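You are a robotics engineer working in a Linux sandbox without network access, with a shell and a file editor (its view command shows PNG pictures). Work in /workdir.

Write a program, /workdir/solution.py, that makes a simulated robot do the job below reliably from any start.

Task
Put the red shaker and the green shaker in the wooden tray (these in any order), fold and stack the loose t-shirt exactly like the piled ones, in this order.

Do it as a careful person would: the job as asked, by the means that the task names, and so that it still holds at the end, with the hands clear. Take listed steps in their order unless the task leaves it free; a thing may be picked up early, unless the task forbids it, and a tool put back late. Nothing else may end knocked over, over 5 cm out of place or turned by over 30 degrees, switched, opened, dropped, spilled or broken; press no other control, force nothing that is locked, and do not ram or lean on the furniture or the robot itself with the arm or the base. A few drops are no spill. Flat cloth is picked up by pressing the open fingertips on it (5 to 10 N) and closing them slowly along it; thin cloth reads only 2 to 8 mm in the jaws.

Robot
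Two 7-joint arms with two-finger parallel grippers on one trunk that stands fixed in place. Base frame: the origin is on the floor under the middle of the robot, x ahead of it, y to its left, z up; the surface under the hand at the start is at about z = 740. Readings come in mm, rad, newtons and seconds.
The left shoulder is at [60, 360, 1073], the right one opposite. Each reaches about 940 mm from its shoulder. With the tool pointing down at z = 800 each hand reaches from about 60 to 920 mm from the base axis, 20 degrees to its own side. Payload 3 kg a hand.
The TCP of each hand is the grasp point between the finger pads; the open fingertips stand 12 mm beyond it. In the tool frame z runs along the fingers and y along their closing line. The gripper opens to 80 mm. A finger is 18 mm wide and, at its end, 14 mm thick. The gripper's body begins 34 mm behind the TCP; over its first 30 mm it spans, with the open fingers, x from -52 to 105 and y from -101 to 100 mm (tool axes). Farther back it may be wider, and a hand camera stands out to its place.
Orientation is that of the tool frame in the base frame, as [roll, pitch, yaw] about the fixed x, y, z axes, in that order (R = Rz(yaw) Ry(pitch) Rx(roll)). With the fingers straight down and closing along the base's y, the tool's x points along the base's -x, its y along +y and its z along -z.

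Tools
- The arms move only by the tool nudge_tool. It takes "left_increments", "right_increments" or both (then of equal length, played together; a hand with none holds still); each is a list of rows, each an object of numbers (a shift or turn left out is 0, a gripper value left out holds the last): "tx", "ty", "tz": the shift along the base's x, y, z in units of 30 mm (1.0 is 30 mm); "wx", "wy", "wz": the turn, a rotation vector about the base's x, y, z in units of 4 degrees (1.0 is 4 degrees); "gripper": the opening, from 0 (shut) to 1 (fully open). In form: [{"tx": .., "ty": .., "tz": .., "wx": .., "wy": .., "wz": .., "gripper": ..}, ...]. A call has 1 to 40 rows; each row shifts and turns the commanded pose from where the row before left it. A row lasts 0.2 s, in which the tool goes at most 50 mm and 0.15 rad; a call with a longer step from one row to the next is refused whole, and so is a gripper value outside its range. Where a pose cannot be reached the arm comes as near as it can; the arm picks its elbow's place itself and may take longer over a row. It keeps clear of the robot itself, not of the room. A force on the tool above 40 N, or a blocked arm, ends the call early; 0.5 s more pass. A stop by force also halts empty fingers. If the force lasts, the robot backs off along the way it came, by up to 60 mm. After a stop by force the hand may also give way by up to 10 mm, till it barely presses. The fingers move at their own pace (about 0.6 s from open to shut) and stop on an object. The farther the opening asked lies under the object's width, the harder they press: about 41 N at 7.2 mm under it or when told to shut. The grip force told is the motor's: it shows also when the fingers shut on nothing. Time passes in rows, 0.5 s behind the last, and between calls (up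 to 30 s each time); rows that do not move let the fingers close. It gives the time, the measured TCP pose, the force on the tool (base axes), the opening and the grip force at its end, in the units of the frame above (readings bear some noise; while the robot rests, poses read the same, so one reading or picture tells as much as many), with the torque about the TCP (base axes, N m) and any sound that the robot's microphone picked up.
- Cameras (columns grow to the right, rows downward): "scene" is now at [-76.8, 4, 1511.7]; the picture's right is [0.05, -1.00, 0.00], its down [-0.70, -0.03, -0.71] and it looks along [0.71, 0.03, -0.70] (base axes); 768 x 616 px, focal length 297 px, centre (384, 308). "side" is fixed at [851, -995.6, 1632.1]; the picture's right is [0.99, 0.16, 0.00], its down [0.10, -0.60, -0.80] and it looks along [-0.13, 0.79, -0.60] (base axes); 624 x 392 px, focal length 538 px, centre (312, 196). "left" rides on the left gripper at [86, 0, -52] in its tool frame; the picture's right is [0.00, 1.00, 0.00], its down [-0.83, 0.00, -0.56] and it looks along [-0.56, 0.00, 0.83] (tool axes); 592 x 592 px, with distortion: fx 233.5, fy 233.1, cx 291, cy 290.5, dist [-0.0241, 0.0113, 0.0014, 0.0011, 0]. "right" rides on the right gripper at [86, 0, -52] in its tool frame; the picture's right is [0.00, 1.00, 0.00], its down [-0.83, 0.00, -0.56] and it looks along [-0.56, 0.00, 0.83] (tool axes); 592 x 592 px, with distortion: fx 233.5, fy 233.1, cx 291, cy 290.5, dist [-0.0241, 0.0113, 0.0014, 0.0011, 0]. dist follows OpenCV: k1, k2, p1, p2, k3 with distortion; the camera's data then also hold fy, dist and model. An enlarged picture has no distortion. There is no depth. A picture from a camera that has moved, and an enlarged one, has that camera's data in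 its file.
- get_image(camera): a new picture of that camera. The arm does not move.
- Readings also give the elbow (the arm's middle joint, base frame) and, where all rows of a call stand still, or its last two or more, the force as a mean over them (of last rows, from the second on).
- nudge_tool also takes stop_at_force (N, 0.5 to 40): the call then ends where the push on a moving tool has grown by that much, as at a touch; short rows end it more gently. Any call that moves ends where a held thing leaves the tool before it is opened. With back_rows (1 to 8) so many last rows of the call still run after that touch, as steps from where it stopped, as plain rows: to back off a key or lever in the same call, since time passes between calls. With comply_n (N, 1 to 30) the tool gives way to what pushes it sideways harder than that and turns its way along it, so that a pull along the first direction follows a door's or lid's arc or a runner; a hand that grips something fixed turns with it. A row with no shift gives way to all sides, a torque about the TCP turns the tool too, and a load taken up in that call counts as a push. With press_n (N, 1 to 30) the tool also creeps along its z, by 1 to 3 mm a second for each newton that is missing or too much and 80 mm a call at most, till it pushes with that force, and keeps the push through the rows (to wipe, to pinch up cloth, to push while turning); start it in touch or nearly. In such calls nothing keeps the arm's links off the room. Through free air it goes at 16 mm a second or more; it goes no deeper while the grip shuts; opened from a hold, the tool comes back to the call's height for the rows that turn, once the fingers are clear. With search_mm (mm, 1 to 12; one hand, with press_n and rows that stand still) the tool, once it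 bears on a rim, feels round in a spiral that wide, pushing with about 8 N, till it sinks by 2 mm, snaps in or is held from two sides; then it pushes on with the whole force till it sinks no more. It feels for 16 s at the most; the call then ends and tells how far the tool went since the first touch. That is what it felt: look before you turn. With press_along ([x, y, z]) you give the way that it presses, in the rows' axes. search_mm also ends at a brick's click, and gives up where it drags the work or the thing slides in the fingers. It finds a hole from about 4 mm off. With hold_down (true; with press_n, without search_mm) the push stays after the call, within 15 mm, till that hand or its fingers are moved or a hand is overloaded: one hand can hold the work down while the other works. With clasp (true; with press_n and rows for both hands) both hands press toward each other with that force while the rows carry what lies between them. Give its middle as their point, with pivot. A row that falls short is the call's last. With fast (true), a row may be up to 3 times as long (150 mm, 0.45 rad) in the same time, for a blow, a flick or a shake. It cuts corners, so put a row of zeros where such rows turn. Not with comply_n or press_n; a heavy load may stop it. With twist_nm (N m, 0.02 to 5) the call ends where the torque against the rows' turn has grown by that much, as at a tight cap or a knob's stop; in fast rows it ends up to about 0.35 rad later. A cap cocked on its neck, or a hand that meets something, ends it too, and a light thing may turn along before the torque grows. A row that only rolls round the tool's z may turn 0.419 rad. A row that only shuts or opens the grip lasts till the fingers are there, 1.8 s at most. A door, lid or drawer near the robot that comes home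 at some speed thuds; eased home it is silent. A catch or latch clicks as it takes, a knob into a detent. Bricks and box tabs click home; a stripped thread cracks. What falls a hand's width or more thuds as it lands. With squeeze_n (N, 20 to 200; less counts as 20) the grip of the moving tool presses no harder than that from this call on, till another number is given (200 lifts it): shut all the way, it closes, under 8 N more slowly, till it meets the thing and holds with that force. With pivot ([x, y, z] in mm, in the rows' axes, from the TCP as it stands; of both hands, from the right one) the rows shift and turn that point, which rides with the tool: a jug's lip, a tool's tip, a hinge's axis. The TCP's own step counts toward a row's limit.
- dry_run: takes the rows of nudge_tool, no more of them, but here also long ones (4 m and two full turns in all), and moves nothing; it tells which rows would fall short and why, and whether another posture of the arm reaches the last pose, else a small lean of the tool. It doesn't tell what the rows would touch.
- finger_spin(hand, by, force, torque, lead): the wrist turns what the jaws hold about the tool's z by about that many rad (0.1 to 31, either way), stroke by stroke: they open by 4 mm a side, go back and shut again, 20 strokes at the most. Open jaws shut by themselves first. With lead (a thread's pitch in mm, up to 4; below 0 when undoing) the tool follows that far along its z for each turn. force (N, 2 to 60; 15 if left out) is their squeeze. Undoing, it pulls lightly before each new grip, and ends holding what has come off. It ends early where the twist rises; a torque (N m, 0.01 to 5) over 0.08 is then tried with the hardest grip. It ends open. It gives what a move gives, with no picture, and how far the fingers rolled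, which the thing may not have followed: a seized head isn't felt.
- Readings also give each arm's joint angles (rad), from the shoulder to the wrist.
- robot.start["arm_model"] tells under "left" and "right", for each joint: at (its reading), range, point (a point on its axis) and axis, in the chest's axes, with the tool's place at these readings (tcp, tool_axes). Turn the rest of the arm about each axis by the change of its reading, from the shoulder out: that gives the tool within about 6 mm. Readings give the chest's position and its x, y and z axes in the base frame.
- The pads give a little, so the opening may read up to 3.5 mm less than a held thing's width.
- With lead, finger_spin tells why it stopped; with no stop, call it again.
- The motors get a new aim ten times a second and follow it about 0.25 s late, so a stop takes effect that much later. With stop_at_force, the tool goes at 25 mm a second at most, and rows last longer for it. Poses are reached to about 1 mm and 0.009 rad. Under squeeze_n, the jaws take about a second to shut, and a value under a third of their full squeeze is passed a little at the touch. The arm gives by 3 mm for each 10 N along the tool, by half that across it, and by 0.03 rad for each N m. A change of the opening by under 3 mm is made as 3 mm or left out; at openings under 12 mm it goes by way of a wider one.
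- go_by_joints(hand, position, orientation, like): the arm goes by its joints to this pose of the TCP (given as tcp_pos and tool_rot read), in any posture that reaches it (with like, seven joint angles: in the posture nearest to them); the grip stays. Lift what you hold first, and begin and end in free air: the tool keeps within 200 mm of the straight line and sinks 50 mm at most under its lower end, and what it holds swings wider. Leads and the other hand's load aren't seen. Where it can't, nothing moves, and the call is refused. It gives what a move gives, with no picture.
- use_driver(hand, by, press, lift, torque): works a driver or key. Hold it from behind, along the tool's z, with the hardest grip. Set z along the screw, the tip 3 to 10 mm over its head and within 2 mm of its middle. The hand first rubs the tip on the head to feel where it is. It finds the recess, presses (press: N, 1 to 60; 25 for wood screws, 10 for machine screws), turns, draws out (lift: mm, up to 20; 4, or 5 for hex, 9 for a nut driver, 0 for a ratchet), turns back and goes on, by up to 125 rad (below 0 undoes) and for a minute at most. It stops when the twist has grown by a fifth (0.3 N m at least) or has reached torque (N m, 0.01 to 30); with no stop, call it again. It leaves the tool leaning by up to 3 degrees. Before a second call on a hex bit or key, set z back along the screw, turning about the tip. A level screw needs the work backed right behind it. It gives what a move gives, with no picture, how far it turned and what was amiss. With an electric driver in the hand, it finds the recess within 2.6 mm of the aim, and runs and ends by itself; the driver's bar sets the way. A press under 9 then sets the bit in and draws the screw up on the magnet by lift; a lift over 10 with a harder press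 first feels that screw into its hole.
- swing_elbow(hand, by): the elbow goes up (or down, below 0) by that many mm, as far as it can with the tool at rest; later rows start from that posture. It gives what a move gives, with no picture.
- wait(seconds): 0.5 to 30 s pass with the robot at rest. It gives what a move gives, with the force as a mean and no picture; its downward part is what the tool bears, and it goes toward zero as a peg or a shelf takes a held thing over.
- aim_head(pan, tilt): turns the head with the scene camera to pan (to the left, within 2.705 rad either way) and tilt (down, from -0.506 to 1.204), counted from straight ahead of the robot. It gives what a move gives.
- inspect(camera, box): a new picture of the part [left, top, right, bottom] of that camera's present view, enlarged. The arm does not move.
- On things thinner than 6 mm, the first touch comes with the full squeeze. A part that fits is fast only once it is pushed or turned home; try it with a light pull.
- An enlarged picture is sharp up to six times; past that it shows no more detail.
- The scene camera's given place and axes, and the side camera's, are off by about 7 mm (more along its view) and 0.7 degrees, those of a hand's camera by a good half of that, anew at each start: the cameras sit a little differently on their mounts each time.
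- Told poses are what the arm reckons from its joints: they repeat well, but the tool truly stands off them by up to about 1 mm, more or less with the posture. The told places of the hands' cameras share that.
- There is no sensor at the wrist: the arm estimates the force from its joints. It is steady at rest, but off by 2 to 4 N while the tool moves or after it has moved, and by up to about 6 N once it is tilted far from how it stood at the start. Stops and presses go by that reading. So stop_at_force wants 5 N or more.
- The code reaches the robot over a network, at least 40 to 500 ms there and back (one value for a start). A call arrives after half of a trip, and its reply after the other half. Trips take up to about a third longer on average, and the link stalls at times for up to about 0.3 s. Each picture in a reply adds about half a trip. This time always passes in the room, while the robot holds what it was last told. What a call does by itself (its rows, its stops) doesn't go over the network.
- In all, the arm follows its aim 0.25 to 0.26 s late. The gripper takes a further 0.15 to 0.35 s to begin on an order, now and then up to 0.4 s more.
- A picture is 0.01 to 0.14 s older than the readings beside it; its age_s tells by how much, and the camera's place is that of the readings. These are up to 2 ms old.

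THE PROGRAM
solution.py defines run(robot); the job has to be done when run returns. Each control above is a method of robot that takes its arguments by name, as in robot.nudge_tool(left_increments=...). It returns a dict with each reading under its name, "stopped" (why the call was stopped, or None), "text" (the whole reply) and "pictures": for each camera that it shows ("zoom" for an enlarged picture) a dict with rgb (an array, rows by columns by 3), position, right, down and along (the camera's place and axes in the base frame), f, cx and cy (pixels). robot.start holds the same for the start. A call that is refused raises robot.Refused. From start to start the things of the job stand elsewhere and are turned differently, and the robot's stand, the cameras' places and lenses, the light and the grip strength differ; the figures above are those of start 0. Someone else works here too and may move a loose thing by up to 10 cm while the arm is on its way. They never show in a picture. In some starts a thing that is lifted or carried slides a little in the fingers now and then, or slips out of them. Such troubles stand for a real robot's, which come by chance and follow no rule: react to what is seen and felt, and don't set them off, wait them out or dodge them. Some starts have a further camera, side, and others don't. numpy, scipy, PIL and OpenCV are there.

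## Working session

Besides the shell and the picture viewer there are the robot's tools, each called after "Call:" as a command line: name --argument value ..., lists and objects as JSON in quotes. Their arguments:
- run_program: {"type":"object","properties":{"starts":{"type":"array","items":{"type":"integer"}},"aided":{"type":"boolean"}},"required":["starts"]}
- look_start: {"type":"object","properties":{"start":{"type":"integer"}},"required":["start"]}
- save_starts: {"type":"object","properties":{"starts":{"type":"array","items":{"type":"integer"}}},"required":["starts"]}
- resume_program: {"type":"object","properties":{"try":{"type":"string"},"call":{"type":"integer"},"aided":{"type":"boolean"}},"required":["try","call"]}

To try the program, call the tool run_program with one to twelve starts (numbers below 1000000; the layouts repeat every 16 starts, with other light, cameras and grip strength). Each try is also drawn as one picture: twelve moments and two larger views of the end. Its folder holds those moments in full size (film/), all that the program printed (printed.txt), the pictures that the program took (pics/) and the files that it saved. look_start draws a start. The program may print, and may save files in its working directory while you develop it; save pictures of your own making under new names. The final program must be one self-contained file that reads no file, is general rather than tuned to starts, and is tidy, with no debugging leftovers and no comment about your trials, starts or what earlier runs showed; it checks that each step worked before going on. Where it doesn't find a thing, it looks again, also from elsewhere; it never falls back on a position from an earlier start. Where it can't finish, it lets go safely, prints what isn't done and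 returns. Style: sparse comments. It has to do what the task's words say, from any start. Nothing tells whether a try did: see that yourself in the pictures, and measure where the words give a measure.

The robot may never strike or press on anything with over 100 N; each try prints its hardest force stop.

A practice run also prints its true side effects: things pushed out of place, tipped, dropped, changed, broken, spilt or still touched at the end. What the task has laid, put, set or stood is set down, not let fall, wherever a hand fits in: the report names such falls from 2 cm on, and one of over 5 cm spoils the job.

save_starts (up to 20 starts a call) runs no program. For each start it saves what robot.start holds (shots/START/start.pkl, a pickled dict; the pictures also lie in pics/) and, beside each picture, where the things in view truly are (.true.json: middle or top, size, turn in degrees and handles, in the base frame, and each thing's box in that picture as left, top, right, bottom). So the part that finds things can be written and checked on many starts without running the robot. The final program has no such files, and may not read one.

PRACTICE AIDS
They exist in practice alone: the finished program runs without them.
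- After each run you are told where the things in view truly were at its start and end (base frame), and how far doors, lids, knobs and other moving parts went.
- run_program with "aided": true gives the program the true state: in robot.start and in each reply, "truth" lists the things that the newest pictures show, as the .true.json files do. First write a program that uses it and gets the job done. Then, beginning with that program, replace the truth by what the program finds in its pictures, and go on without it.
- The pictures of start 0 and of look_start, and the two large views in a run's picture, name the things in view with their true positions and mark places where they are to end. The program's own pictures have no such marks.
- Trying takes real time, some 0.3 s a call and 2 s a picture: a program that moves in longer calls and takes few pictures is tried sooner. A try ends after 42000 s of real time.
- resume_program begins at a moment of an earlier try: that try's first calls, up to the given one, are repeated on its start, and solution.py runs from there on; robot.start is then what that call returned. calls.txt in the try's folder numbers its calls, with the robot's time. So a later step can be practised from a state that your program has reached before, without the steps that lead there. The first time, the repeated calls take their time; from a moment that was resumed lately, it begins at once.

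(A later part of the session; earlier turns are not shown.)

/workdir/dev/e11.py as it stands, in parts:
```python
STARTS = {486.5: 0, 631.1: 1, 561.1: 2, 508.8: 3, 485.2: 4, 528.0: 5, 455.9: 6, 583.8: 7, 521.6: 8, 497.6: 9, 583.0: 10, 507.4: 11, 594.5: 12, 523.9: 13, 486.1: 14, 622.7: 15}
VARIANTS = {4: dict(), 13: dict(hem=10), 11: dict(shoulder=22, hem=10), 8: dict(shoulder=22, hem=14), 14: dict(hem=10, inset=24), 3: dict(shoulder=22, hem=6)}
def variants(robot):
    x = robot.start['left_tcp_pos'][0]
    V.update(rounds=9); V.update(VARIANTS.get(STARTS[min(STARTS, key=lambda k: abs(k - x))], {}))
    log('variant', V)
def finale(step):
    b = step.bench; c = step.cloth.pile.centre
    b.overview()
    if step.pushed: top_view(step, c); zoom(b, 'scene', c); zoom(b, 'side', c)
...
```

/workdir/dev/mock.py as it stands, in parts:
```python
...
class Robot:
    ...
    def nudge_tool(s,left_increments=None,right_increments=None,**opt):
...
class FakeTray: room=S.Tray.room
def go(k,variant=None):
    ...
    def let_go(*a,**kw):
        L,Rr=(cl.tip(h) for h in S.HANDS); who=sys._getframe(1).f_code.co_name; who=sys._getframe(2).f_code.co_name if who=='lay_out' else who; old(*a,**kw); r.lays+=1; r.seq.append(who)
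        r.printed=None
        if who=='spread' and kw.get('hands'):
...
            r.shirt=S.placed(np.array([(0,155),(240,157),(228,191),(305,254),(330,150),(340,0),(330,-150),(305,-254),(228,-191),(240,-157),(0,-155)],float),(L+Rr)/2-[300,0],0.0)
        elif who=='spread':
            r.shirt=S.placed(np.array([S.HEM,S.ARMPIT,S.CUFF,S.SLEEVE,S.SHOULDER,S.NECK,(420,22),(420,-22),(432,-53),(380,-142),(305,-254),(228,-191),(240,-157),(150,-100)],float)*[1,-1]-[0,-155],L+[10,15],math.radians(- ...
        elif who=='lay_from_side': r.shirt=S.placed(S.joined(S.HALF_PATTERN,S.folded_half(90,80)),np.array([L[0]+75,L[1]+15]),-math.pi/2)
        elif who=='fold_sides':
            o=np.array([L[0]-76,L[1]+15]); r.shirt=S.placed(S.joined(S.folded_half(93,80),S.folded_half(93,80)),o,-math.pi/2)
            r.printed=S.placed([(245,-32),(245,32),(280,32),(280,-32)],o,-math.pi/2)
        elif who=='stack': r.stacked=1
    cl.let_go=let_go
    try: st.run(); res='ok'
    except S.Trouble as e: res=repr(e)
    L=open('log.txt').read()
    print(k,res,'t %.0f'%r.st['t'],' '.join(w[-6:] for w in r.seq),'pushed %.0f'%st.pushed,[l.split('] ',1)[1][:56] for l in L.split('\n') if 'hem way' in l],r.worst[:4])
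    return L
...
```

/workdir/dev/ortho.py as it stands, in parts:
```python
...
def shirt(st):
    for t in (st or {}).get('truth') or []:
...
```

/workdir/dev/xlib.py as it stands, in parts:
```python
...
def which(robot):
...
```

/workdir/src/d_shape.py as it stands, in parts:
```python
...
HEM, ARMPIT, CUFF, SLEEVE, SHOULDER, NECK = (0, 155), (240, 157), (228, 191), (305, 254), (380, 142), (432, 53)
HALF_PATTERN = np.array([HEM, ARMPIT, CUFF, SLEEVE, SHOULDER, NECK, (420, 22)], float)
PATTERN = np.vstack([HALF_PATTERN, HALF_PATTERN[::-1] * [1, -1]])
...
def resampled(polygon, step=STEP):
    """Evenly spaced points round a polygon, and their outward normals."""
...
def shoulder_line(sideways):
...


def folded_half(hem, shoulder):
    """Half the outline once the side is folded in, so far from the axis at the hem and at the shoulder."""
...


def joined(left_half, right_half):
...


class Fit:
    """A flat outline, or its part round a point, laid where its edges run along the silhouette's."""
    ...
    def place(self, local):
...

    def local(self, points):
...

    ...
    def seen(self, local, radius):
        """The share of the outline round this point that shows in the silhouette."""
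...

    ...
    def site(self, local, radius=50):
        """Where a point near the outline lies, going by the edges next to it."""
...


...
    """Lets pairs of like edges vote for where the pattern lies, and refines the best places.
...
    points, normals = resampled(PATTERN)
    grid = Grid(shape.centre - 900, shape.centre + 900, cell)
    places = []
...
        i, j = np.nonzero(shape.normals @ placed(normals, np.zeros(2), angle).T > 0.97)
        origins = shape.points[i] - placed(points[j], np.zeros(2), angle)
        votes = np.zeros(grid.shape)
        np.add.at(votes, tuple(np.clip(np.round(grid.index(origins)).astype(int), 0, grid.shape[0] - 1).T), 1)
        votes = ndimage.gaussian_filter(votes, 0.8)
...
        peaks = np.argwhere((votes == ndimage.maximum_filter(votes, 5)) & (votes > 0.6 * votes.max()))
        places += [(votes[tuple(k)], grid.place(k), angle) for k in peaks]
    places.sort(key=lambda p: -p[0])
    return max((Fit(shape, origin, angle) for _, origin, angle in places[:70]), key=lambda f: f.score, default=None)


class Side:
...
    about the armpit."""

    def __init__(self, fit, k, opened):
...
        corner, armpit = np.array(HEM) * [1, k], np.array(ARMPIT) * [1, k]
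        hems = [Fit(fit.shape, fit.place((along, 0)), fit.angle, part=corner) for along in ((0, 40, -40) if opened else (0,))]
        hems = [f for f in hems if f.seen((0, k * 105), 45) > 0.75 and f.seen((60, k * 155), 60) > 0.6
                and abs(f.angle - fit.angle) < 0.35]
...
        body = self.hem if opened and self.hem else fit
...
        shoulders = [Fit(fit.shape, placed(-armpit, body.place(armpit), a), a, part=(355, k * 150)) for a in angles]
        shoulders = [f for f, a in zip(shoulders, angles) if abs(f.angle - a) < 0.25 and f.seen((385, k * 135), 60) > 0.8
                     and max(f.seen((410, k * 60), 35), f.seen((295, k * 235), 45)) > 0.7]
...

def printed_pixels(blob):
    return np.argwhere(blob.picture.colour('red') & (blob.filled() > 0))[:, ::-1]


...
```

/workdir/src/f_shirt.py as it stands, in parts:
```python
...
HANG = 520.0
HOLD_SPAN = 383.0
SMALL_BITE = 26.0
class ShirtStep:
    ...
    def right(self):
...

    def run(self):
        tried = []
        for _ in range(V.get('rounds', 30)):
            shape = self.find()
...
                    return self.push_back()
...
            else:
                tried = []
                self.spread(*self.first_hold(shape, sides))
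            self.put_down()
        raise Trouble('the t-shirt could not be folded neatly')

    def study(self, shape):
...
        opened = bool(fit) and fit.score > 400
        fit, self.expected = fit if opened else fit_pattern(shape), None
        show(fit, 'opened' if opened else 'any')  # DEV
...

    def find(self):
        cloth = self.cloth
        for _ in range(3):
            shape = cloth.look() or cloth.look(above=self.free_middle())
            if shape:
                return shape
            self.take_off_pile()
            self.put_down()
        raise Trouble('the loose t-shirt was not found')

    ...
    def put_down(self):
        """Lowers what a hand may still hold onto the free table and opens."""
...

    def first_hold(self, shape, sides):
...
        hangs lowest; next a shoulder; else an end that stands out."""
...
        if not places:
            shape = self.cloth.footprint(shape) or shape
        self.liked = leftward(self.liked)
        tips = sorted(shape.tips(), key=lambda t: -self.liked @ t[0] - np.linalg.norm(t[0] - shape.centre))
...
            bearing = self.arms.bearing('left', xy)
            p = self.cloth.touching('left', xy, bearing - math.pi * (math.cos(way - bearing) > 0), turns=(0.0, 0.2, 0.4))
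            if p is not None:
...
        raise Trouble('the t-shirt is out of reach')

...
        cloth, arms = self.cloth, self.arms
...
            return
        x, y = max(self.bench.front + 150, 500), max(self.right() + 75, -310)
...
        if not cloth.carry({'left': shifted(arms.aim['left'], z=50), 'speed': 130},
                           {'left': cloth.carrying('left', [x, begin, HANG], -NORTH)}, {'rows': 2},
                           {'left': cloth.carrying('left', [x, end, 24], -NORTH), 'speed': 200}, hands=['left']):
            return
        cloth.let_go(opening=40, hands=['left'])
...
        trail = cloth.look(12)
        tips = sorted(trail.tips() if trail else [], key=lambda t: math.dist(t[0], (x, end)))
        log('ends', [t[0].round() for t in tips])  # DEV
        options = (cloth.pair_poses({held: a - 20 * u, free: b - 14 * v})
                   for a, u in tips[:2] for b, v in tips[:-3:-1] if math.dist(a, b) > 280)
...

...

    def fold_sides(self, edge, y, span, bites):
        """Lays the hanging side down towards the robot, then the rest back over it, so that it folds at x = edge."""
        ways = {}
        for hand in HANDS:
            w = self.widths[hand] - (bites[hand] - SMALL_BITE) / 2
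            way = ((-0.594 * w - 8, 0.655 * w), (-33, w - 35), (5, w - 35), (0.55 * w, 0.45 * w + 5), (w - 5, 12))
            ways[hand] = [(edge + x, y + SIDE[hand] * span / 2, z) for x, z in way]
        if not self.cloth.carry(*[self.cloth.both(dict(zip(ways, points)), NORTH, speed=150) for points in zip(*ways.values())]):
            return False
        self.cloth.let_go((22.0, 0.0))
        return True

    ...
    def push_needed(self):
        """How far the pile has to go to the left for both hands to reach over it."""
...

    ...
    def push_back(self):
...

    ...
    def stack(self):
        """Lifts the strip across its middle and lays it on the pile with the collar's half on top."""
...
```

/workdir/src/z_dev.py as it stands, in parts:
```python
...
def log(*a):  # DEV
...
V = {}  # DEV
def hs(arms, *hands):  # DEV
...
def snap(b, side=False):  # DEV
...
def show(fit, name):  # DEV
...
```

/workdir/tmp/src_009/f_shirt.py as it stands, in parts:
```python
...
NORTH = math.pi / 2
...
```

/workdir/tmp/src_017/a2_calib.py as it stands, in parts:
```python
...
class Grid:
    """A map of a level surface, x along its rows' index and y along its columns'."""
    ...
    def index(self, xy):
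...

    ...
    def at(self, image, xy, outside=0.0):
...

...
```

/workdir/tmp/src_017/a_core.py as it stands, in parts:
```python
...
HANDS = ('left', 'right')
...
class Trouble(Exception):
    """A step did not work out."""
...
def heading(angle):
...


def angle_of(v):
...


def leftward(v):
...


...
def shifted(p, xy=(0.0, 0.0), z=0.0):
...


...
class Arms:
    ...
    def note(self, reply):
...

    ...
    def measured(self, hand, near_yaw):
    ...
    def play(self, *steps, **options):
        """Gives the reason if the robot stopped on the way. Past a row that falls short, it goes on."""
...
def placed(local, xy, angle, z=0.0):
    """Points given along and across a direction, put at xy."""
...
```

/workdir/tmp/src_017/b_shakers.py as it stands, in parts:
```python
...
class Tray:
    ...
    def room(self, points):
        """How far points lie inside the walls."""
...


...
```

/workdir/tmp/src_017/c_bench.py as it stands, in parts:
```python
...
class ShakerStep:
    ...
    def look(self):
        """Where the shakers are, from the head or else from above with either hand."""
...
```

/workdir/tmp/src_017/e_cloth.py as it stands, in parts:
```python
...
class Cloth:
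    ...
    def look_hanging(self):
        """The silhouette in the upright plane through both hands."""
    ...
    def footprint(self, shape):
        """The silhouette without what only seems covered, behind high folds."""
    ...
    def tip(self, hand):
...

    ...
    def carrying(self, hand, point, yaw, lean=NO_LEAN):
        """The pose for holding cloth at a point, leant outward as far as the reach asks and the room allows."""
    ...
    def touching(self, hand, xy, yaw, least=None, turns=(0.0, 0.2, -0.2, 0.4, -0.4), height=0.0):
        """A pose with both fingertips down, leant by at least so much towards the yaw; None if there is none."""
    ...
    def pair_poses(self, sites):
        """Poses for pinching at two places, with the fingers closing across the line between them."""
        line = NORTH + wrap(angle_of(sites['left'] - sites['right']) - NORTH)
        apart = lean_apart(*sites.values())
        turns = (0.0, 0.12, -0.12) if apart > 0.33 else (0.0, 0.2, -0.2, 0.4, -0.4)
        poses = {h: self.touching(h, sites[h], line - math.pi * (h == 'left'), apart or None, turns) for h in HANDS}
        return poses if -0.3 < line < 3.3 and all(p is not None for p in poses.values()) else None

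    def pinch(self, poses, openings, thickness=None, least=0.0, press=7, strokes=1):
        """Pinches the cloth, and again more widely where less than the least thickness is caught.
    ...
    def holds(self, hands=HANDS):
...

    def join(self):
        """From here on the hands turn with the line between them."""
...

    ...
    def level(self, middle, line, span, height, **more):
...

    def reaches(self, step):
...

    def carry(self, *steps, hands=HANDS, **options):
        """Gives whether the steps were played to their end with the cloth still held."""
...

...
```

View /workdir/tmp/m.png

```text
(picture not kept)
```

```bash
cd /workdir; python - <<'E'
s=open('src/d_shape.py').read()
a=s.index('def fit_pattern'); b=s.index('def printed_pixels')
s=s[:a]+'''def fit_pattern(shape, expected=None, cell=12.0):
    """Lets pairs of like edges vote for where the pattern lies, and refines the best places.
    Given the middle of the hem and the way to the collar, it looks only near that."""
    points, normals = resampled(PATTERN)
    grid = Grid(shape.centre - 900, shape.centre + 900, cell)
    places = []
    for angle in expected[1] + np.radians(np.arange(-18, 19, 6)) if expected else np.radians(np.arange(0, 360, 6)):
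        i, j = np.nonzero(shape.normals @ placed(normals, np.zeros(2), angle).T > 0.97)
        origins = shape.points[i] - placed(points[j], np.zeros(2), angle)
        votes = np.zeros(grid.shape)
        np.add.at(votes, tuple(np.clip(np.round(grid.index(origins)).astype(int), 0, grid.shape[0] - 1).T), 1)
        votes = ndimage.gaussian_filter(votes, 0.8)
        if expected:
            votes *= np.linalg.norm(grid.xy - expected[0], axis=-1) < 70
        peaks = np.argwhere((votes == ndimage.maximum_filter(votes, 5)) & (votes > 0.6 * votes.max()))
        places += [(votes[tuple(k)], grid.place(k), angle) for k in peaks]
    places.sort(key=lambda p: -p[0])
    return max((Fit(shape, origin, angle) for _, origin, angle in places[:70]), key=lambda f: f.score, default=None)


class Side:
    """One side of the shirt (k = 1 or -1): the pattern fitted round its corner of the hem and round its shoulder,
    each None unless it lies flat. Once opened, the shirt may have a pleat across the chest that turns the shoulder
    about the armpit."""

    def __init__(self, fit, k, opened):
        self.fit, self.k = fit, k
        corner, armpit = np.array(HEM) * [1, k], np.array(ARMPIT) * [1, k]
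        hems = [Fit(fit.shape, fit.place((along, 0)), fit.angle, part=corner) for along in ((0, 40, -40) if opened else (0,))]
        hems = [f for f in hems if f.seen((0, k * 105), 45) > 0.75 and f.seen((60, k * 155), 60) > 0.6
                and abs(f.angle - fit.angle) < 0.35]
        nearly_flat = opened and fit.seen((0, k * 60), 55) > 0.8 and fit.seen((130, k * 155), 70) > 0.5
        self.hem = max(hems, key=lambda f: f.matched.sum(), default=fit if nearly_flat else None)
        body = self.hem if opened and self.hem else fit
        angles = body.angle - k * np.array((0.0, 0.2, 0.4, 0.6) if opened else (0.0,))
        shoulders = [Fit(fit.shape, placed(-armpit, body.place(armpit), a), a, part=(355, k * 150)) for a in angles]
        shoulders = [f for f, a in zip(shoulders, angles) if abs(f.angle - a) < 0.25 and f.seen((385, k * 135), 60) > 0.8
                     and max(f.seen((410, k * 60), 35), f.seen((295, k * 235), 45)) > 0.7]
        collar = Fit(fit.shape, fit.origin, fit.angle, part=(400, 0))
        flat_collar = (opened and abs(collar.angle - fit.angle) < 0.25 and collar.seen((410, k * 85), 45) > 0.75
                       and collar.seen((410, -k * 60), 55) > 0.6)
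        self.shoulder = max(shoulders, key=lambda f: f.matched.sum(), default=collar if flat_collar else None)
        log('side', k, 'hem', len(hems), nearly_flat, 'collar %.2f %.2f' % (collar.seen((410, k * 85), 45), collar.seen((410, -k * 60), 55)), 'shoulder', len(shoulders), self.shoulder and '%.2f turn %.2f' % (self.shoulder.matched.mean(), k * (body.angle - self.shoulder.angle)))  # DEV

    def tip_near(self, local):
        xy = self.fit.place(np.array(local) * [1, self.k])
        return min((tip - 18 * way for tip, way in self.fit.shape.tips() if math.dist(tip, xy) < 100),
                   key=lambda tip: math.dist(tip, xy), default=None)

    def sleeve(self):
        if self.shoulder and self.shoulder.seen((295, self.k * 235), 45) > 0.5:
            return self.shoulder.site((303, self.k * 222))
        return self.tip_near(SLEEVE)


'''+s[b:]
open('src/d_shape.py','w').write(s)

s=open('src/f_shirt.py').read()
a=s.index('    def run(self):'); b=s.index('    def find(self):')
s=s[:a]+'''    def run(self):
        tried = []
        for _ in range(V.get('rounds', 30)):
            shape = self.find()
            sides, opened = self.study(shape)
            if opened and tried.count('side') < V.get('holds', 3) and (poses := self.side_hold(sides[0])):
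                tried.append('side')
                if self.lay_from_side(poses) and self.stack():
                    return self.push_back()
            elif tried.count('hem') < 2 and 'side' not in tried and (poses := self.hem_hold(sides)):
                tried.append('hem')
                self.lay_from_hem(poses)
            elif not tried and (poses := self.sleeve_hold(sides)):
                tried.append('sleeves')
                self.lay_out(poses, dict.fromkeys(HANDS, 38), 460)
            else:
                tried = []
                self.spread(*self.first_hold(shape, sides))
            self.put_down()
        raise Trouble('the t-shirt could not be folded neatly')

    def study(self, shape):
        """What shows of both sides, and whether the shirt lies open, as it was laid."""
        fit = self.expected and shape.area > 85000 and fit_pattern(shape, self.expected)
        opened = bool(fit) and fit.score > 400
        fit, self.expected = fit if opened else fit_pattern(shape), None
        show(fit, 'opened' if opened else 'any')  # DEV
        return [Side(fit, k, opened) for k in (1, -1) if fit.score > 400], opened

'''+s[b:]
a=s.index('    def first_hold(self'); b=s.index('    def fold_sides(self')
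s=s[:a]+'''    def first_hold(self, shape, sides):
        """Where the left hand takes the shirt. Best is a corner of the hem, as the opposite sleeve then
        hangs lowest; next a shoulder; else an end that stands out."""
        places = [(s.hem.place((20, s.k * 133)), s.hem.angle + math.pi) for s in sides if s.hem]
        places += [(s.shoulder.site((335, s.k * 150)), s.shoulder.angle) for s in sides if s.shoulder]
        known = len(places)
        if not places:
            shape = self.cloth.footprint(shape) or shape
        self.liked = leftward(self.liked)
        tips = sorted(shape.tips(), key=lambda t: -self.liked @ t[0] - np.linalg.norm(t[0] - shape.centre))
        log('tips', [t[0].round() for t in tips], 'known', [p[0].round() for p in places])  # DEV
        places += [(xy - 22 * way, angle_of(way)) for xy, way in tips] + [(shape.centre, math.pi)]
        for k, (xy, way) in enumerate(places):
            bearing = self.arms.bearing('left', xy)
            p = self.cloth.touching('left', xy, bearing - math.pi * (math.cos(way - bearing) > 0), turns=(0.0, 0.2, 0.4))
            if p is not None:
                return p, 34 if k < known else 50
        raise Trouble('the t-shirt is out of reach')

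    def spread(self, first, bite):
        """Hangs the shirt from one hand and trails it across the table. Then lifts it by both ends and lays it out."""
        cloth, arms = self.cloth, self.arms
        if not cloth.pinch({'left': first}, {'left': bite}):
            return
        x, y = max(self.bench.front + 150, 500), max(self.right() + 75, -310)
        to_left = bite < 50 or V.get('to_left', True)
        begin, end = (y + 10, min(y + HANG + 10, cloth.left - 115)) if to_left else (y + HANG + 10, y)
        if not cloth.carry({'left': shifted(arms.aim['left'], z=50), 'speed': 130},
                           {'left': cloth.carrying('left', [x, begin, HANG], -NORTH)}, {'rows': 2},
                           {'left': cloth.carrying('left', [x, end, 24], -NORTH), 'speed': 200}, hands=['left']):
            return
        cloth.let_go(opening=40, hands=['left'])
        held, free = HANDS if to_left else HANDS[::-1]
        trail = cloth.look(12)
        tips = sorted(trail.tips() if trail else [], key=lambda t: math.dist(t[0], (x, end)))
        log('ends', [t[0].round() for t in tips])  # DEV
        options = (cloth.pair_poses({held: a - 20 * u, free: b - 14 * v})
                   for a, u in tips[:2] for b, v in tips[:-3:-1] if math.dist(a, b) > 280)
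        if poses := next(filter(None, options), None):
            self.lay_out(poses, {held: min(bite + 2, 46), free: 40}, 490)

    def lay_out(self, poses, bites, longest, height=370, depth=320):
        """Lifts the shirt with both hands, pulls it taut and lays it down away from the robot."""
        cloth, arms, bench = self.cloth, self.arms, self.bench
        if not cloth.pinch(poses, bites, 6):
            return
        cloth.join()
        end = np.array([max(bench.front + depth, 385 + depth), max(self.right() + 70, -345)])
        while cloth.tray.room(end) > -60:
            end += (0, 10) if end[1] + 630 < cloth.left else (-10, 0)
        end[1] += 235
        begin, middle, span = np.array([max(end[0] - 345, 370), end[1]]), cloth.middle(), cloth.span() - 3
        if not cloth.carry(cloth.level(middle, cloth.line, span, 60, speed=150),
                           cloth.level((middle + begin) / 2, (cloth.line + NORTH) / 2, max(span, 220), 0.7 * height),
                           cloth.level(begin, NORTH, max(span, 220), height)):
            return
        arms.play(cloth.level(begin, NORTH, longest, height), stop_at_force=5)
        log('taut', span, '->', cloth.span(), hs(arms, *HANDS))  # DEV
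        span = 0.96 * cloth.span()
        if cloth.holds() and cloth.carry(cloth.level(begin, NORTH, span, height - 60), {'rows': 1},
                                         cloth.level(end, NORTH, span, 18, speed=200)):
            cloth.let_go((10.0, 0.0), 40)

    def either_way(self, sites):
        """Poses at two places, whichever hand reaches which."""
        if len(sites) < 2 or any(xy is None for xy in sites) or math.dist(*sites) < 200:
            return None
        return self.cloth.pair_poses(dict(zip(HANDS, sites))) or self.cloth.pair_poses(dict(zip(HANDS, sites[::-1])))

    def sleeve_hold(self, sides):
        """Poses at the ends of both sleeves. From there the hem hangs straight."""
        return self.either_way([s.sleeve() for s in sides])

    def hem_hold(self, sides):
        """Poses at both corners of the hem. From there the collar and the shoulders hang straight."""
        return self.either_way([s.hem.site((V.get('hem_in', 15), s.k * 133)) for s in sides if s.hem])

    def hem_ways(self, span):
        """Ways to lay the shirt from its hem towards the left: the line of the hands, where they begin and end."""
        x, y = max(self.bench.front + 15, 400) + span / 2, max(self.right() + 55, -230)
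        for drag in range(V.get('hem_drag', 60), -21, -20):
            for line in (0.2, 0.1, 0.0):
                run = (NECK[0] - 15 + drag) * heading(line + NORTH)
                end = np.array([x, min(y + run[1], self.cloth.left - 115 - line * span / 2)])
                if end[1] - run[1] > self.right() + 35:
                    yield line, end - run, end

    def lay_from_hem(self, poses, height=450):
        cloth = self.cloth
        if not cloth.pinch(poses, dict.fromkeys(HANDS, 30), 5, least=1.75):
            return
        cloth.join()
        middle, span = cloth.middle(), cloth.span() + V.get('hem_tension', 6)
        for line, begin, end in self.hem_ways(span):
            high, low = cloth.level(begin, line, span, height), cloth.level(end, line, span, 10, speed=200)
            if cloth.reaches(high) and cloth.reaches(low):
                break
        else:
            return
        log('hem way', line, begin, end, high, low)  # DEV
        above = np.array([begin[0] - 60, middle[1]])
        if not cloth.carry(cloth.level(middle, cloth.line, span, 50, speed=140), cloth.level(above, cloth.line, span, height), {'rows': 2}): return  # DEV
        snap(self.bench)  # DEV
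        if V.get('shake'): shake(cloth); snap(self.bench)  # DEV
        turn = [cloth.level(v[:2], v[2], span, height) for v in np.linspace([*above, cloth.line], [*begin, line], 4)[1:-1]]
        if cloth.carry(*turn, high, {'rows': 3}, cloth.level((begin + end) / 2, line, span, height / 2 + 5, speed=200), low):
            log('hem down', hs(self.arms, *HANDS))  # DEV
            self.expected = cloth.middle() + 15 * heading(line + NORTH), line - NORTH
            cloth.let_go(20 * heading(line + NORTH))

    def side_hold(self, side):
        """Poses on the far side's fold line, at the shoulder and at the hem."""
        inner, outer = self.widths['right'] / 2, self.widths['left'] / 2
        return side.shoulder and side.hem and self.cloth.pair_poses(
            {'right': side.shoulder.site((shoulder_line(inner) - 18, inner)), 'left': side.hem.site((15, outer))})

    def lay_from_side(self, poses):
        """Lifts the shirt on a fold line, so that this side hangs behind. If it hangs well, with the print in front,
        folds it on the other side too and gives True; else lays it out, turned over, for the next hold."""
        cloth, arms, bench = self.cloth, self.arms, self.bench
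        bites = cloth.pinch(poses, {'right': SMALL_BITE, 'left': V.get('hem_bite', 44)}, 4, least=1.75)
        if not bites:
            return False
        cloth.join()
        middle, span = cloth.middle(), cloth.span() + 2
        y = max(self.right() + max(55, self.push_needed() + 25), -290) + 232
        edge = max(bench.front + 45, 470)
        height = self.widths['right'] / 2 + SLEEVE[1] + 17
        above = np.array([edge + height - self.widths['right'] + V.get('drag', 37), y])
        if not cloth.carry(cloth.level(middle, cloth.line, span, 50, speed=140),
                           cloth.level((middle + above) / 2, (cloth.line + NORTH) / 2, span, 0.75 * height),
                           cloth.level(above, NORTH, span, height), {'rows': 1}):
            return False
        taut = max(span - 2, HOLD_SPAN) + V.get('tension', 12)
        arms.play(cloth.level(above, NORTH, taut, height, speed=15), {'rows': 2}, stop_at_force=7)
        log('stretched', span - 2, '->', cloth.span(), bites, hs(arms, *HANDS))  # DEV
        span = cloth.span() - 1
        if not cloth.holds():
            return False
        if self.hangs_well(height):
            return self.fold_sides(edge, y, span, bites)
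        if V.get('shake') and self.last_score < 1100 and shake(cloth) and self.hangs_well(height): return self.fold_sides(edge, y, span, bites)  # DEV
        end = np.array([max(bench.front + 33, 400), y])
        begins = (cloth.level(end + [ahead, 0], NORTH, span, height)
                  for ahead in np.arange(min(height + 30, bench.back - 40 - end[0]), 0, -10))
        begin = next(filter(cloth.reaches, begins), {})
        if cloth.carry(begin, {'rows': 2}, cloth.level(end, NORTH, span, 9, speed=200)):
            cloth.let_go((-22.0, 0.0))
            self.expected = end + [85, span / 2 + 5], -NORTH
        return False

    def hangs_well(self, height):
        shape = self.cloth.look_hanging()
        self.last_score = 0  # DEV
        if not shape:
            return False
        hem, shoulder = (self.widths[h] / 2 for h in HANDS)
        origin = (self.bench.table + height + 15 - hem, self.cloth.tip('left')[1] + 15)
        fit = Fit(shape, origin, -NORTH, joined(folded_half(hem, shoulder), HALF_PATTERN))
        show(fit, 'hanging'); self.last_score = fit.score  # DEV
        log('hanging print', len(shape.printed), fit.local(shape.printed.mean(0)) if len(shape.printed) else '', 'holds', fit.local([[self.bench.table + height, self.cloth.tip(h)[1]] for h in HANDS]).round().tolist(), 'beyond %.0f' % fit.beyond.max(), 'low edge', np.array([fit.edge(1, -1, a, a + 50) for a in (10, 90, 170)]))  # DEV
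        return (len(shape.printed) > 0 and fit.score > V.get('gate', 950)
                and abs(fit.local(shape.printed.mean(0))[1]) < V.get('off', 17))

'''+s[b:]
open('src/f_shirt.py','w').write(s)
E
cat >> src/z_dev.py <<'E'
def shake(cloth):  # DEV
    arms = cloth.arms; home = {h: arms.aim[h] for h in HANDS}; mode = V['shake']  # DEV
    d = {'x': [(-4, 0), (0, 0), (4, 0), (0, 0)] * 2, 'z': [(0, 3.3), (0, 0), (0, -3.3), (0, 0)] * 2, 'xx': [(-2, 0), (4, 0), (-4, 0), (4, 0), (-4, 0), (4, 0), (-2, 0)]}[mode] + [(0, 0)] * 6  # DEV
    rows = [{'tx': a, 'tz': b} for a, b in d]  # DEV
    r = arms.note(arms.robot.nudge_tool(left_increments=rows, right_increments=rows, fast=True))  # DEV
    log('shaken', mode, r['stopped'], hs(arms, *HANDS))  # DEV
    arms.aim = {h: arms.measured(h, home[h][3]) for h in HANDS}  # DEV
    return cloth.carry(home)  # DEV
E
python - <<'E'
s=open('/workdir/dev/mock.py').read()
a=s.index("        if who=='spread' and kw.get('hands'):"); b=s.index("        elif who=='lay_from_side'")
s=s[:a]+"""        r.printed=None
        if who=='spread' and kw.get('hands'):
            r.seq[-1]='trail'
            r.shirt=L+np.array([(25,-10),(80,250),(20,480),(-70,300),(-25,-10)],float)*[1,-1]
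        elif who=='lay_from_hem':
            a=S.angle_of(L-Rr)-math.pi/2; P=S.PATTERN if r.edge else np.array([p for p in S.PATTERN if abs(p[1])<160]); r.shirt=S.placed(P,(L+Rr)/2-15*S.heading(a),a)
        elif who=='run' or who=='spread' and r.edge:
            r.shirt=S.placed(np.array([(0,155),(240,157),(228,191),(305,254),(330,150),(340,0),(330,-150),(305,-254),(228,-191),(240,-157),(0,-155)],float),(L+Rr)/2-[300,0],0.0)
        elif who=='spread':
            r.shirt=S.placed(np.array([S.HEM,S.ARMPIT,S.CUFF,S.SLEEVE,S.SHOULDER,S.NECK,(420,22),(420,-22),(432,-53),(380,-142),(305,-254),(228,-191),(240,-157),(150,-100)],float)*[1,-1]-[0,-155],L+[10,15],math.radians(-139))
"""+s[b:]
s=s.replace("if 'stacking' in l or 'pushed' in l]","if 'hem way' in l]").replace("[:40] for l","[:56] for l")
open('/workdir/dev/mock.py','w').write(s)
E
dev/build.sh dev/e11.py; python dev/mock.py 0 1 2 3 4 5 6 7 8 9 10 11 12 13 14 15 2>&1 | cut -c1-330
```

```text
0 ok t 243 trail spread run om_hem _sides stack pushed 0 ["hem way 0.2 [696.24 -74.98] [601.47 392.51] {'left': arr"] []
1 ok t 212 trail spread om_hem _sides stack pushed 0 ["hem way 0.2 [696.06 -52.19] [601.29 415.31] {'left': arr"] [{'right': (-2, array([461.45, 404.16, 765.56,   0.2 ,   0.2 ,   0.31]))}]
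2 ok t 243 trail spread run om_hem _sides stack pushed 0 ["hem way 0.2 [688.3    0.36] [601.48 428.65] {'left': arr"] [{'right': (-8, array([461.23, 416.96, 765.6 ,   0.2 ,   0.22,   0.36]))}]
3 ok t 212 trail spread om_hem _sides stack pushed 0 ["hem way 0.1 [ 599.2 -230. ] [551.58 244.62] {'left': arr"] []
4 ok t 275 trail spread run om_hem _sides stack pushed 5 ["hem way 0.0 [ 536.48 -287.5 ] [536.48 169.5 ] {'left': a"] [{'left hits': (0, array([673.28, 195.5 , 832.36,  -3.14,  -0.03,   0.  ])), 'right hits': (0, array([399.67, 195.5 , 832.36,  -0.  ,   0.03,   0.  ]))}, {'right near': (0, array([ 349., -383., 1063.,   -0.,    0
5 ok t 212 trail spread om_hem _sides stack pushed 0 ["hem way 0.1 [645.12  10.22] [601.49 445.03] {'left': arr"] [{'right': (-6, array([459.67, 444.03, 765.01,   0.1 ,   0.37,   0.67]))}]
6 ok t 243 trail spread run om_hem _sides stack pushed 0 ["hem way 0.2 [688.42  -1.37] [601.6  426.92] {'left': arr"] [{'right': (-6, array([461.24, 415.21, 765.6 ,   0.2 ,   0.22,   0.36]))}]
7 ok t 212 trail spread om_hem _sides stack pushed 0 ["hem way 0.1 [649.14 -34.42] [601.52 440.19] {'left': arr"] [{'right': (-2, array([459.66, 439.19, 765.01,   0.1 ,   0.37,   0.67]))}]
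8 Trouble('the t-shirt could not be folded neatly') t 350 trail spread trail spread trail spread trail spread trail spread trail spread pushed 0 [] []
9 ok t 212 trail spread om_hem _sides stack pushed 0 ["hem way 0.2 [696.25 -70.81] [601.48 396.69] {'left': arr"] [{'right': (-1, array([461.98, 386.52, 765.36,   0.2 ,   0.15,   0.22]))}]
10 ok t 242 trail spread run om_hem _sides stack pushed 0 ["hem way 0.1 [ 648.93 -193.45] [601.31 281.17] {'left': a"] []
11 ok t 212 trail spread om_hem _sides stack pushed 0 ["hem way 0.1 [640.9  52. ] [601.27 447.02] {'left': array"] [{'right': (-8, array([459.66, 446.03, 765.01,   0.1 ,   0.37,   0.67]))}]
12 ok t 243 trail spread run om_hem _sides stack pushed 0 ["hem way 0.2 [ 696.38 -111.99] [601.61 355.5 ] {'left': a"] [{'right': (-1, array([463.13, 347.39, 764.59,   0.2 ,   0.05,   0.05]))}, {'right': (1, array([461.94, 353.27, 910.  ,   0.2 ,   0.05,   0.05]))}]
13 ok t 243 trail spread om_hem _sides stack pushed 5 ["hem way 0.2 [ 631.3 -230. ] [536.54 237.49] {'left': arr"] [{'left hits': (0, array([665.5 , 290.16, 832.36,  -2.94,  -0.03,  -0.01]))}, {'right near': (0, array([ 346., -401., 1070.,    0.,    0.,    0.]))}, {'left near': (0, array([ 341.,  413., 1078.,   -0.,    0.,   -0.
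14 ok t 244 trail spread run om_hem _sides stack pushed 0 ["hem way 0.2 [684.22  19.41] [601.38 428.1 ] {'left': arr"] [{'right': (-7, array([461.22, 416.44, 765.6 ,   0.2 ,   0.22,   0.36]))}]
15 ok t 211 trail spread om_hem _sides stack pushed 0 ["hem way 0.2 [ 631.34 -230.  ] [536.58 237.49] {'left': a"] [{'right near': (0, array([ 346., -401., 1070.,    0.,    0.,    0.]))}, {'left near': (0, array([ 329.,  464., 1090.,   -0.,    0.,   -0.]))}]
```

```bash
cd /workdir; python - <<'E'
s=open('src/f_shirt.py').read()
s=s.replace("self.cloth.left - 115 - line * span / 2)])","self.cloth.left - 135 - line * span / 2)])")
s=s.replace("""            if cloth.reaches(high) and cloth.reaches(low):
""","""            if cloth.reaches(high) and cloth.reaches(cloth.level(end + [0, 20], line, span, 10)):
""")
s=s.replace("height=370, depth=320","height=370, depth=325")
s=s.replace("""            self.expected = cloth.middle() + 15 * heading(line + NORTH), line - NORTH
            cloth.let_go(20 * heading(line + NORTH))""","""            self.expected = cloth.middle() + 15 * heading(line + NORTH), line - NORTH
            cloth.let_go(16 * heading(line + NORTH))""")
open('src/f_shirt.py','w').write(s)
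s=open('src/e_cloth.py').read()
s=s.replace("else (0.0, 0.2, -0.2, 0.4, -0.4)\n        poses","else (0.0, 0.2, -0.2, 0.4, -0.4, 0.7, -0.7)\n        poses")
open('src/e_cloth.py','w').write(s)
E
dev/build.sh dev/e11.py; python dev/mock.py 2 4 5 8 11 13 2>&1 | cut -c1-330; cat dev/t_dec.py
```

```text
2 ok t 243 trail spread run om_hem _sides stack pushed 0 ["hem way 0.2 [684.26   0.36] [601.42 409.05] {'left': arr"] []
4 ok t 275 trail spread run om_hem _sides stack pushed 5 ["hem way 0.0 [ 535.77 -287.5 ] [535.77 149.5 ] {'left': a"] [{'left near': (0, array([ 340.,  417., 1080.,   -0.,    0.,   -0.]))}]
5 ok t 212 trail spread om_hem _sides stack pushed 0 ["hem way 0.1 [643.13  10.22] [601.5  425.13] {'left': arr"] []
8 ok t 243 trail spread run om_hem _sides stack pushed 0 ["hem way 0.2 [680.3  16.1] [601.43 405.18] {'left': array"] []
11 Trouble('the t-shirt could not be folded neatly') t 225 trail spread t_down t_down trail spread t_down t_down pushed 0 [] []
13 ok t 243 trail spread om_hem _sides stack pushed 5 ["hem way 0.1 [ 584.18 -238.27] [536.56 236.34] {'left': a"] [{'right near': (0, array([ 346., -399., 1070.,    0.,    0.,    0.]))}, {'left near': (0, array([ 341.,  413., 1078.,   -0.,    0.,   -0.]))}]
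import sys,pickle,math,numpy as np,cv2,os,warnings; warnings.simplefilter('ignore')
sys.path.insert(0,'/workdir'); sys.path.insert(0,'/workdir/dev')
import solution as S, mock
from ortho import load,ortho
# t_dec.py cols RUN_startS:p,p ... : what the program would do on saved pictures
ims=[]
for a in sys.argv[2:]:
    run,_,ps=a.partition(':'); k=int(run.split('start')[1].split('_')[0])%16
    r=mock.Robot(k); b=S.Bench(r); r.arms=b.arms
    b.middle=(np.array(r.T['pile_top']['centre'][:2])+r.T['yellow t-shirt']['centre'][:2])/2
    b.pile_seen=np.array(r.T['pile_top']['centre'][:2]); b.head_view=b.arms.picture('scene'); b.front,b.back=450+r.off[0],985+r.off[0]; b.touch=dict.fromkeys(S.HANDS,752.2)
    tray=mock.FakeTray(); tray.centre=np.array(r.T['shaker tray']['top'][:2]); tray.angle=math.radians(r.T['shaker tray']['yaw']); tray.half=np.array([75,55.])
    st=S.ShirtStep(b,tray); cl=st.cloth
    for p in ps.split(','):
        opened=p[-1] in 'est'; f='/workdir/runs/%s/p%02d.pkl'%(run,int(p.rstrip('est'))); pic,_=load(f)
        shape=S.silhouette(cl.grid,cl.covered(pic,743),cl.grid.sample(pic,pic.colour('red'),743)>0.5)
        if opened:
            y=shape.points[:,1].max(); st.expected=np.array([max(b.front+340,725)-135 if p[-1]=='e' else max(b.front+33,400)+(85 if p[-1]=='s' else 135),y-5])
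        fit,sides,unc=st.study(shape)
        e=st.edge_hold(sides); h=st.side_hold(sides,unc or not (e or opened))
        o=np.array(mock.OFF[k]); im,px=ortho(f,o+[420,-160],o+[900,500],1.9)
        for q,w in zip(fit.place(fit.points)[::3],fit.matched[::3]): cv2.circle(im,px(q),0,(255,255,255),-1)
        for sd in sides:
            for ft in (sd.hem,sd.shoulder):
                if ft:
                    for q,w in zip(ft.place(ft.points)[::2],ft.matched[::2]): cv2.circle(im,px(q),1,(0,130,0) if w>.5 else (200,0,200),-1)
        if h: cv2.arrowedLine(im,px(h[0]['right']),px(h[0]['left']),(0,0,0),2,tipLength=0.05)
        elif e: cv2.arrowedLine(im,px(e['right']),px(e['left']),(0,0,255),2,tipLength=0.05)
        else:
            cl.footprint=lambda sh:None; q,hem=st.first_hold(shape,sides); cv2.circle(im,px(q),8,(0,0,255) if hem else (0,0,0),2)
        cv2.putText(im,'%s p%s %.0f %s'%(run[1:3]+'_'+run[9:],p,fit.score,h[1:] if h else ''),(30,14),0,0.45,(0,0,255),1); ims.append(im)
cols=int(sys.argv[1]); h,w=ims[0].shape[:2]; ims=[cv2.resize(i,(w,h)) for i in ims]
while len(ims)%cols: ims.append(ims[0]*0)
cv2.imwrite('/workdir/tmp/m.png',np.vstack([np.hstack(ims[i:i+cols]) for i in range(0,len(ims),cols)]))
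```

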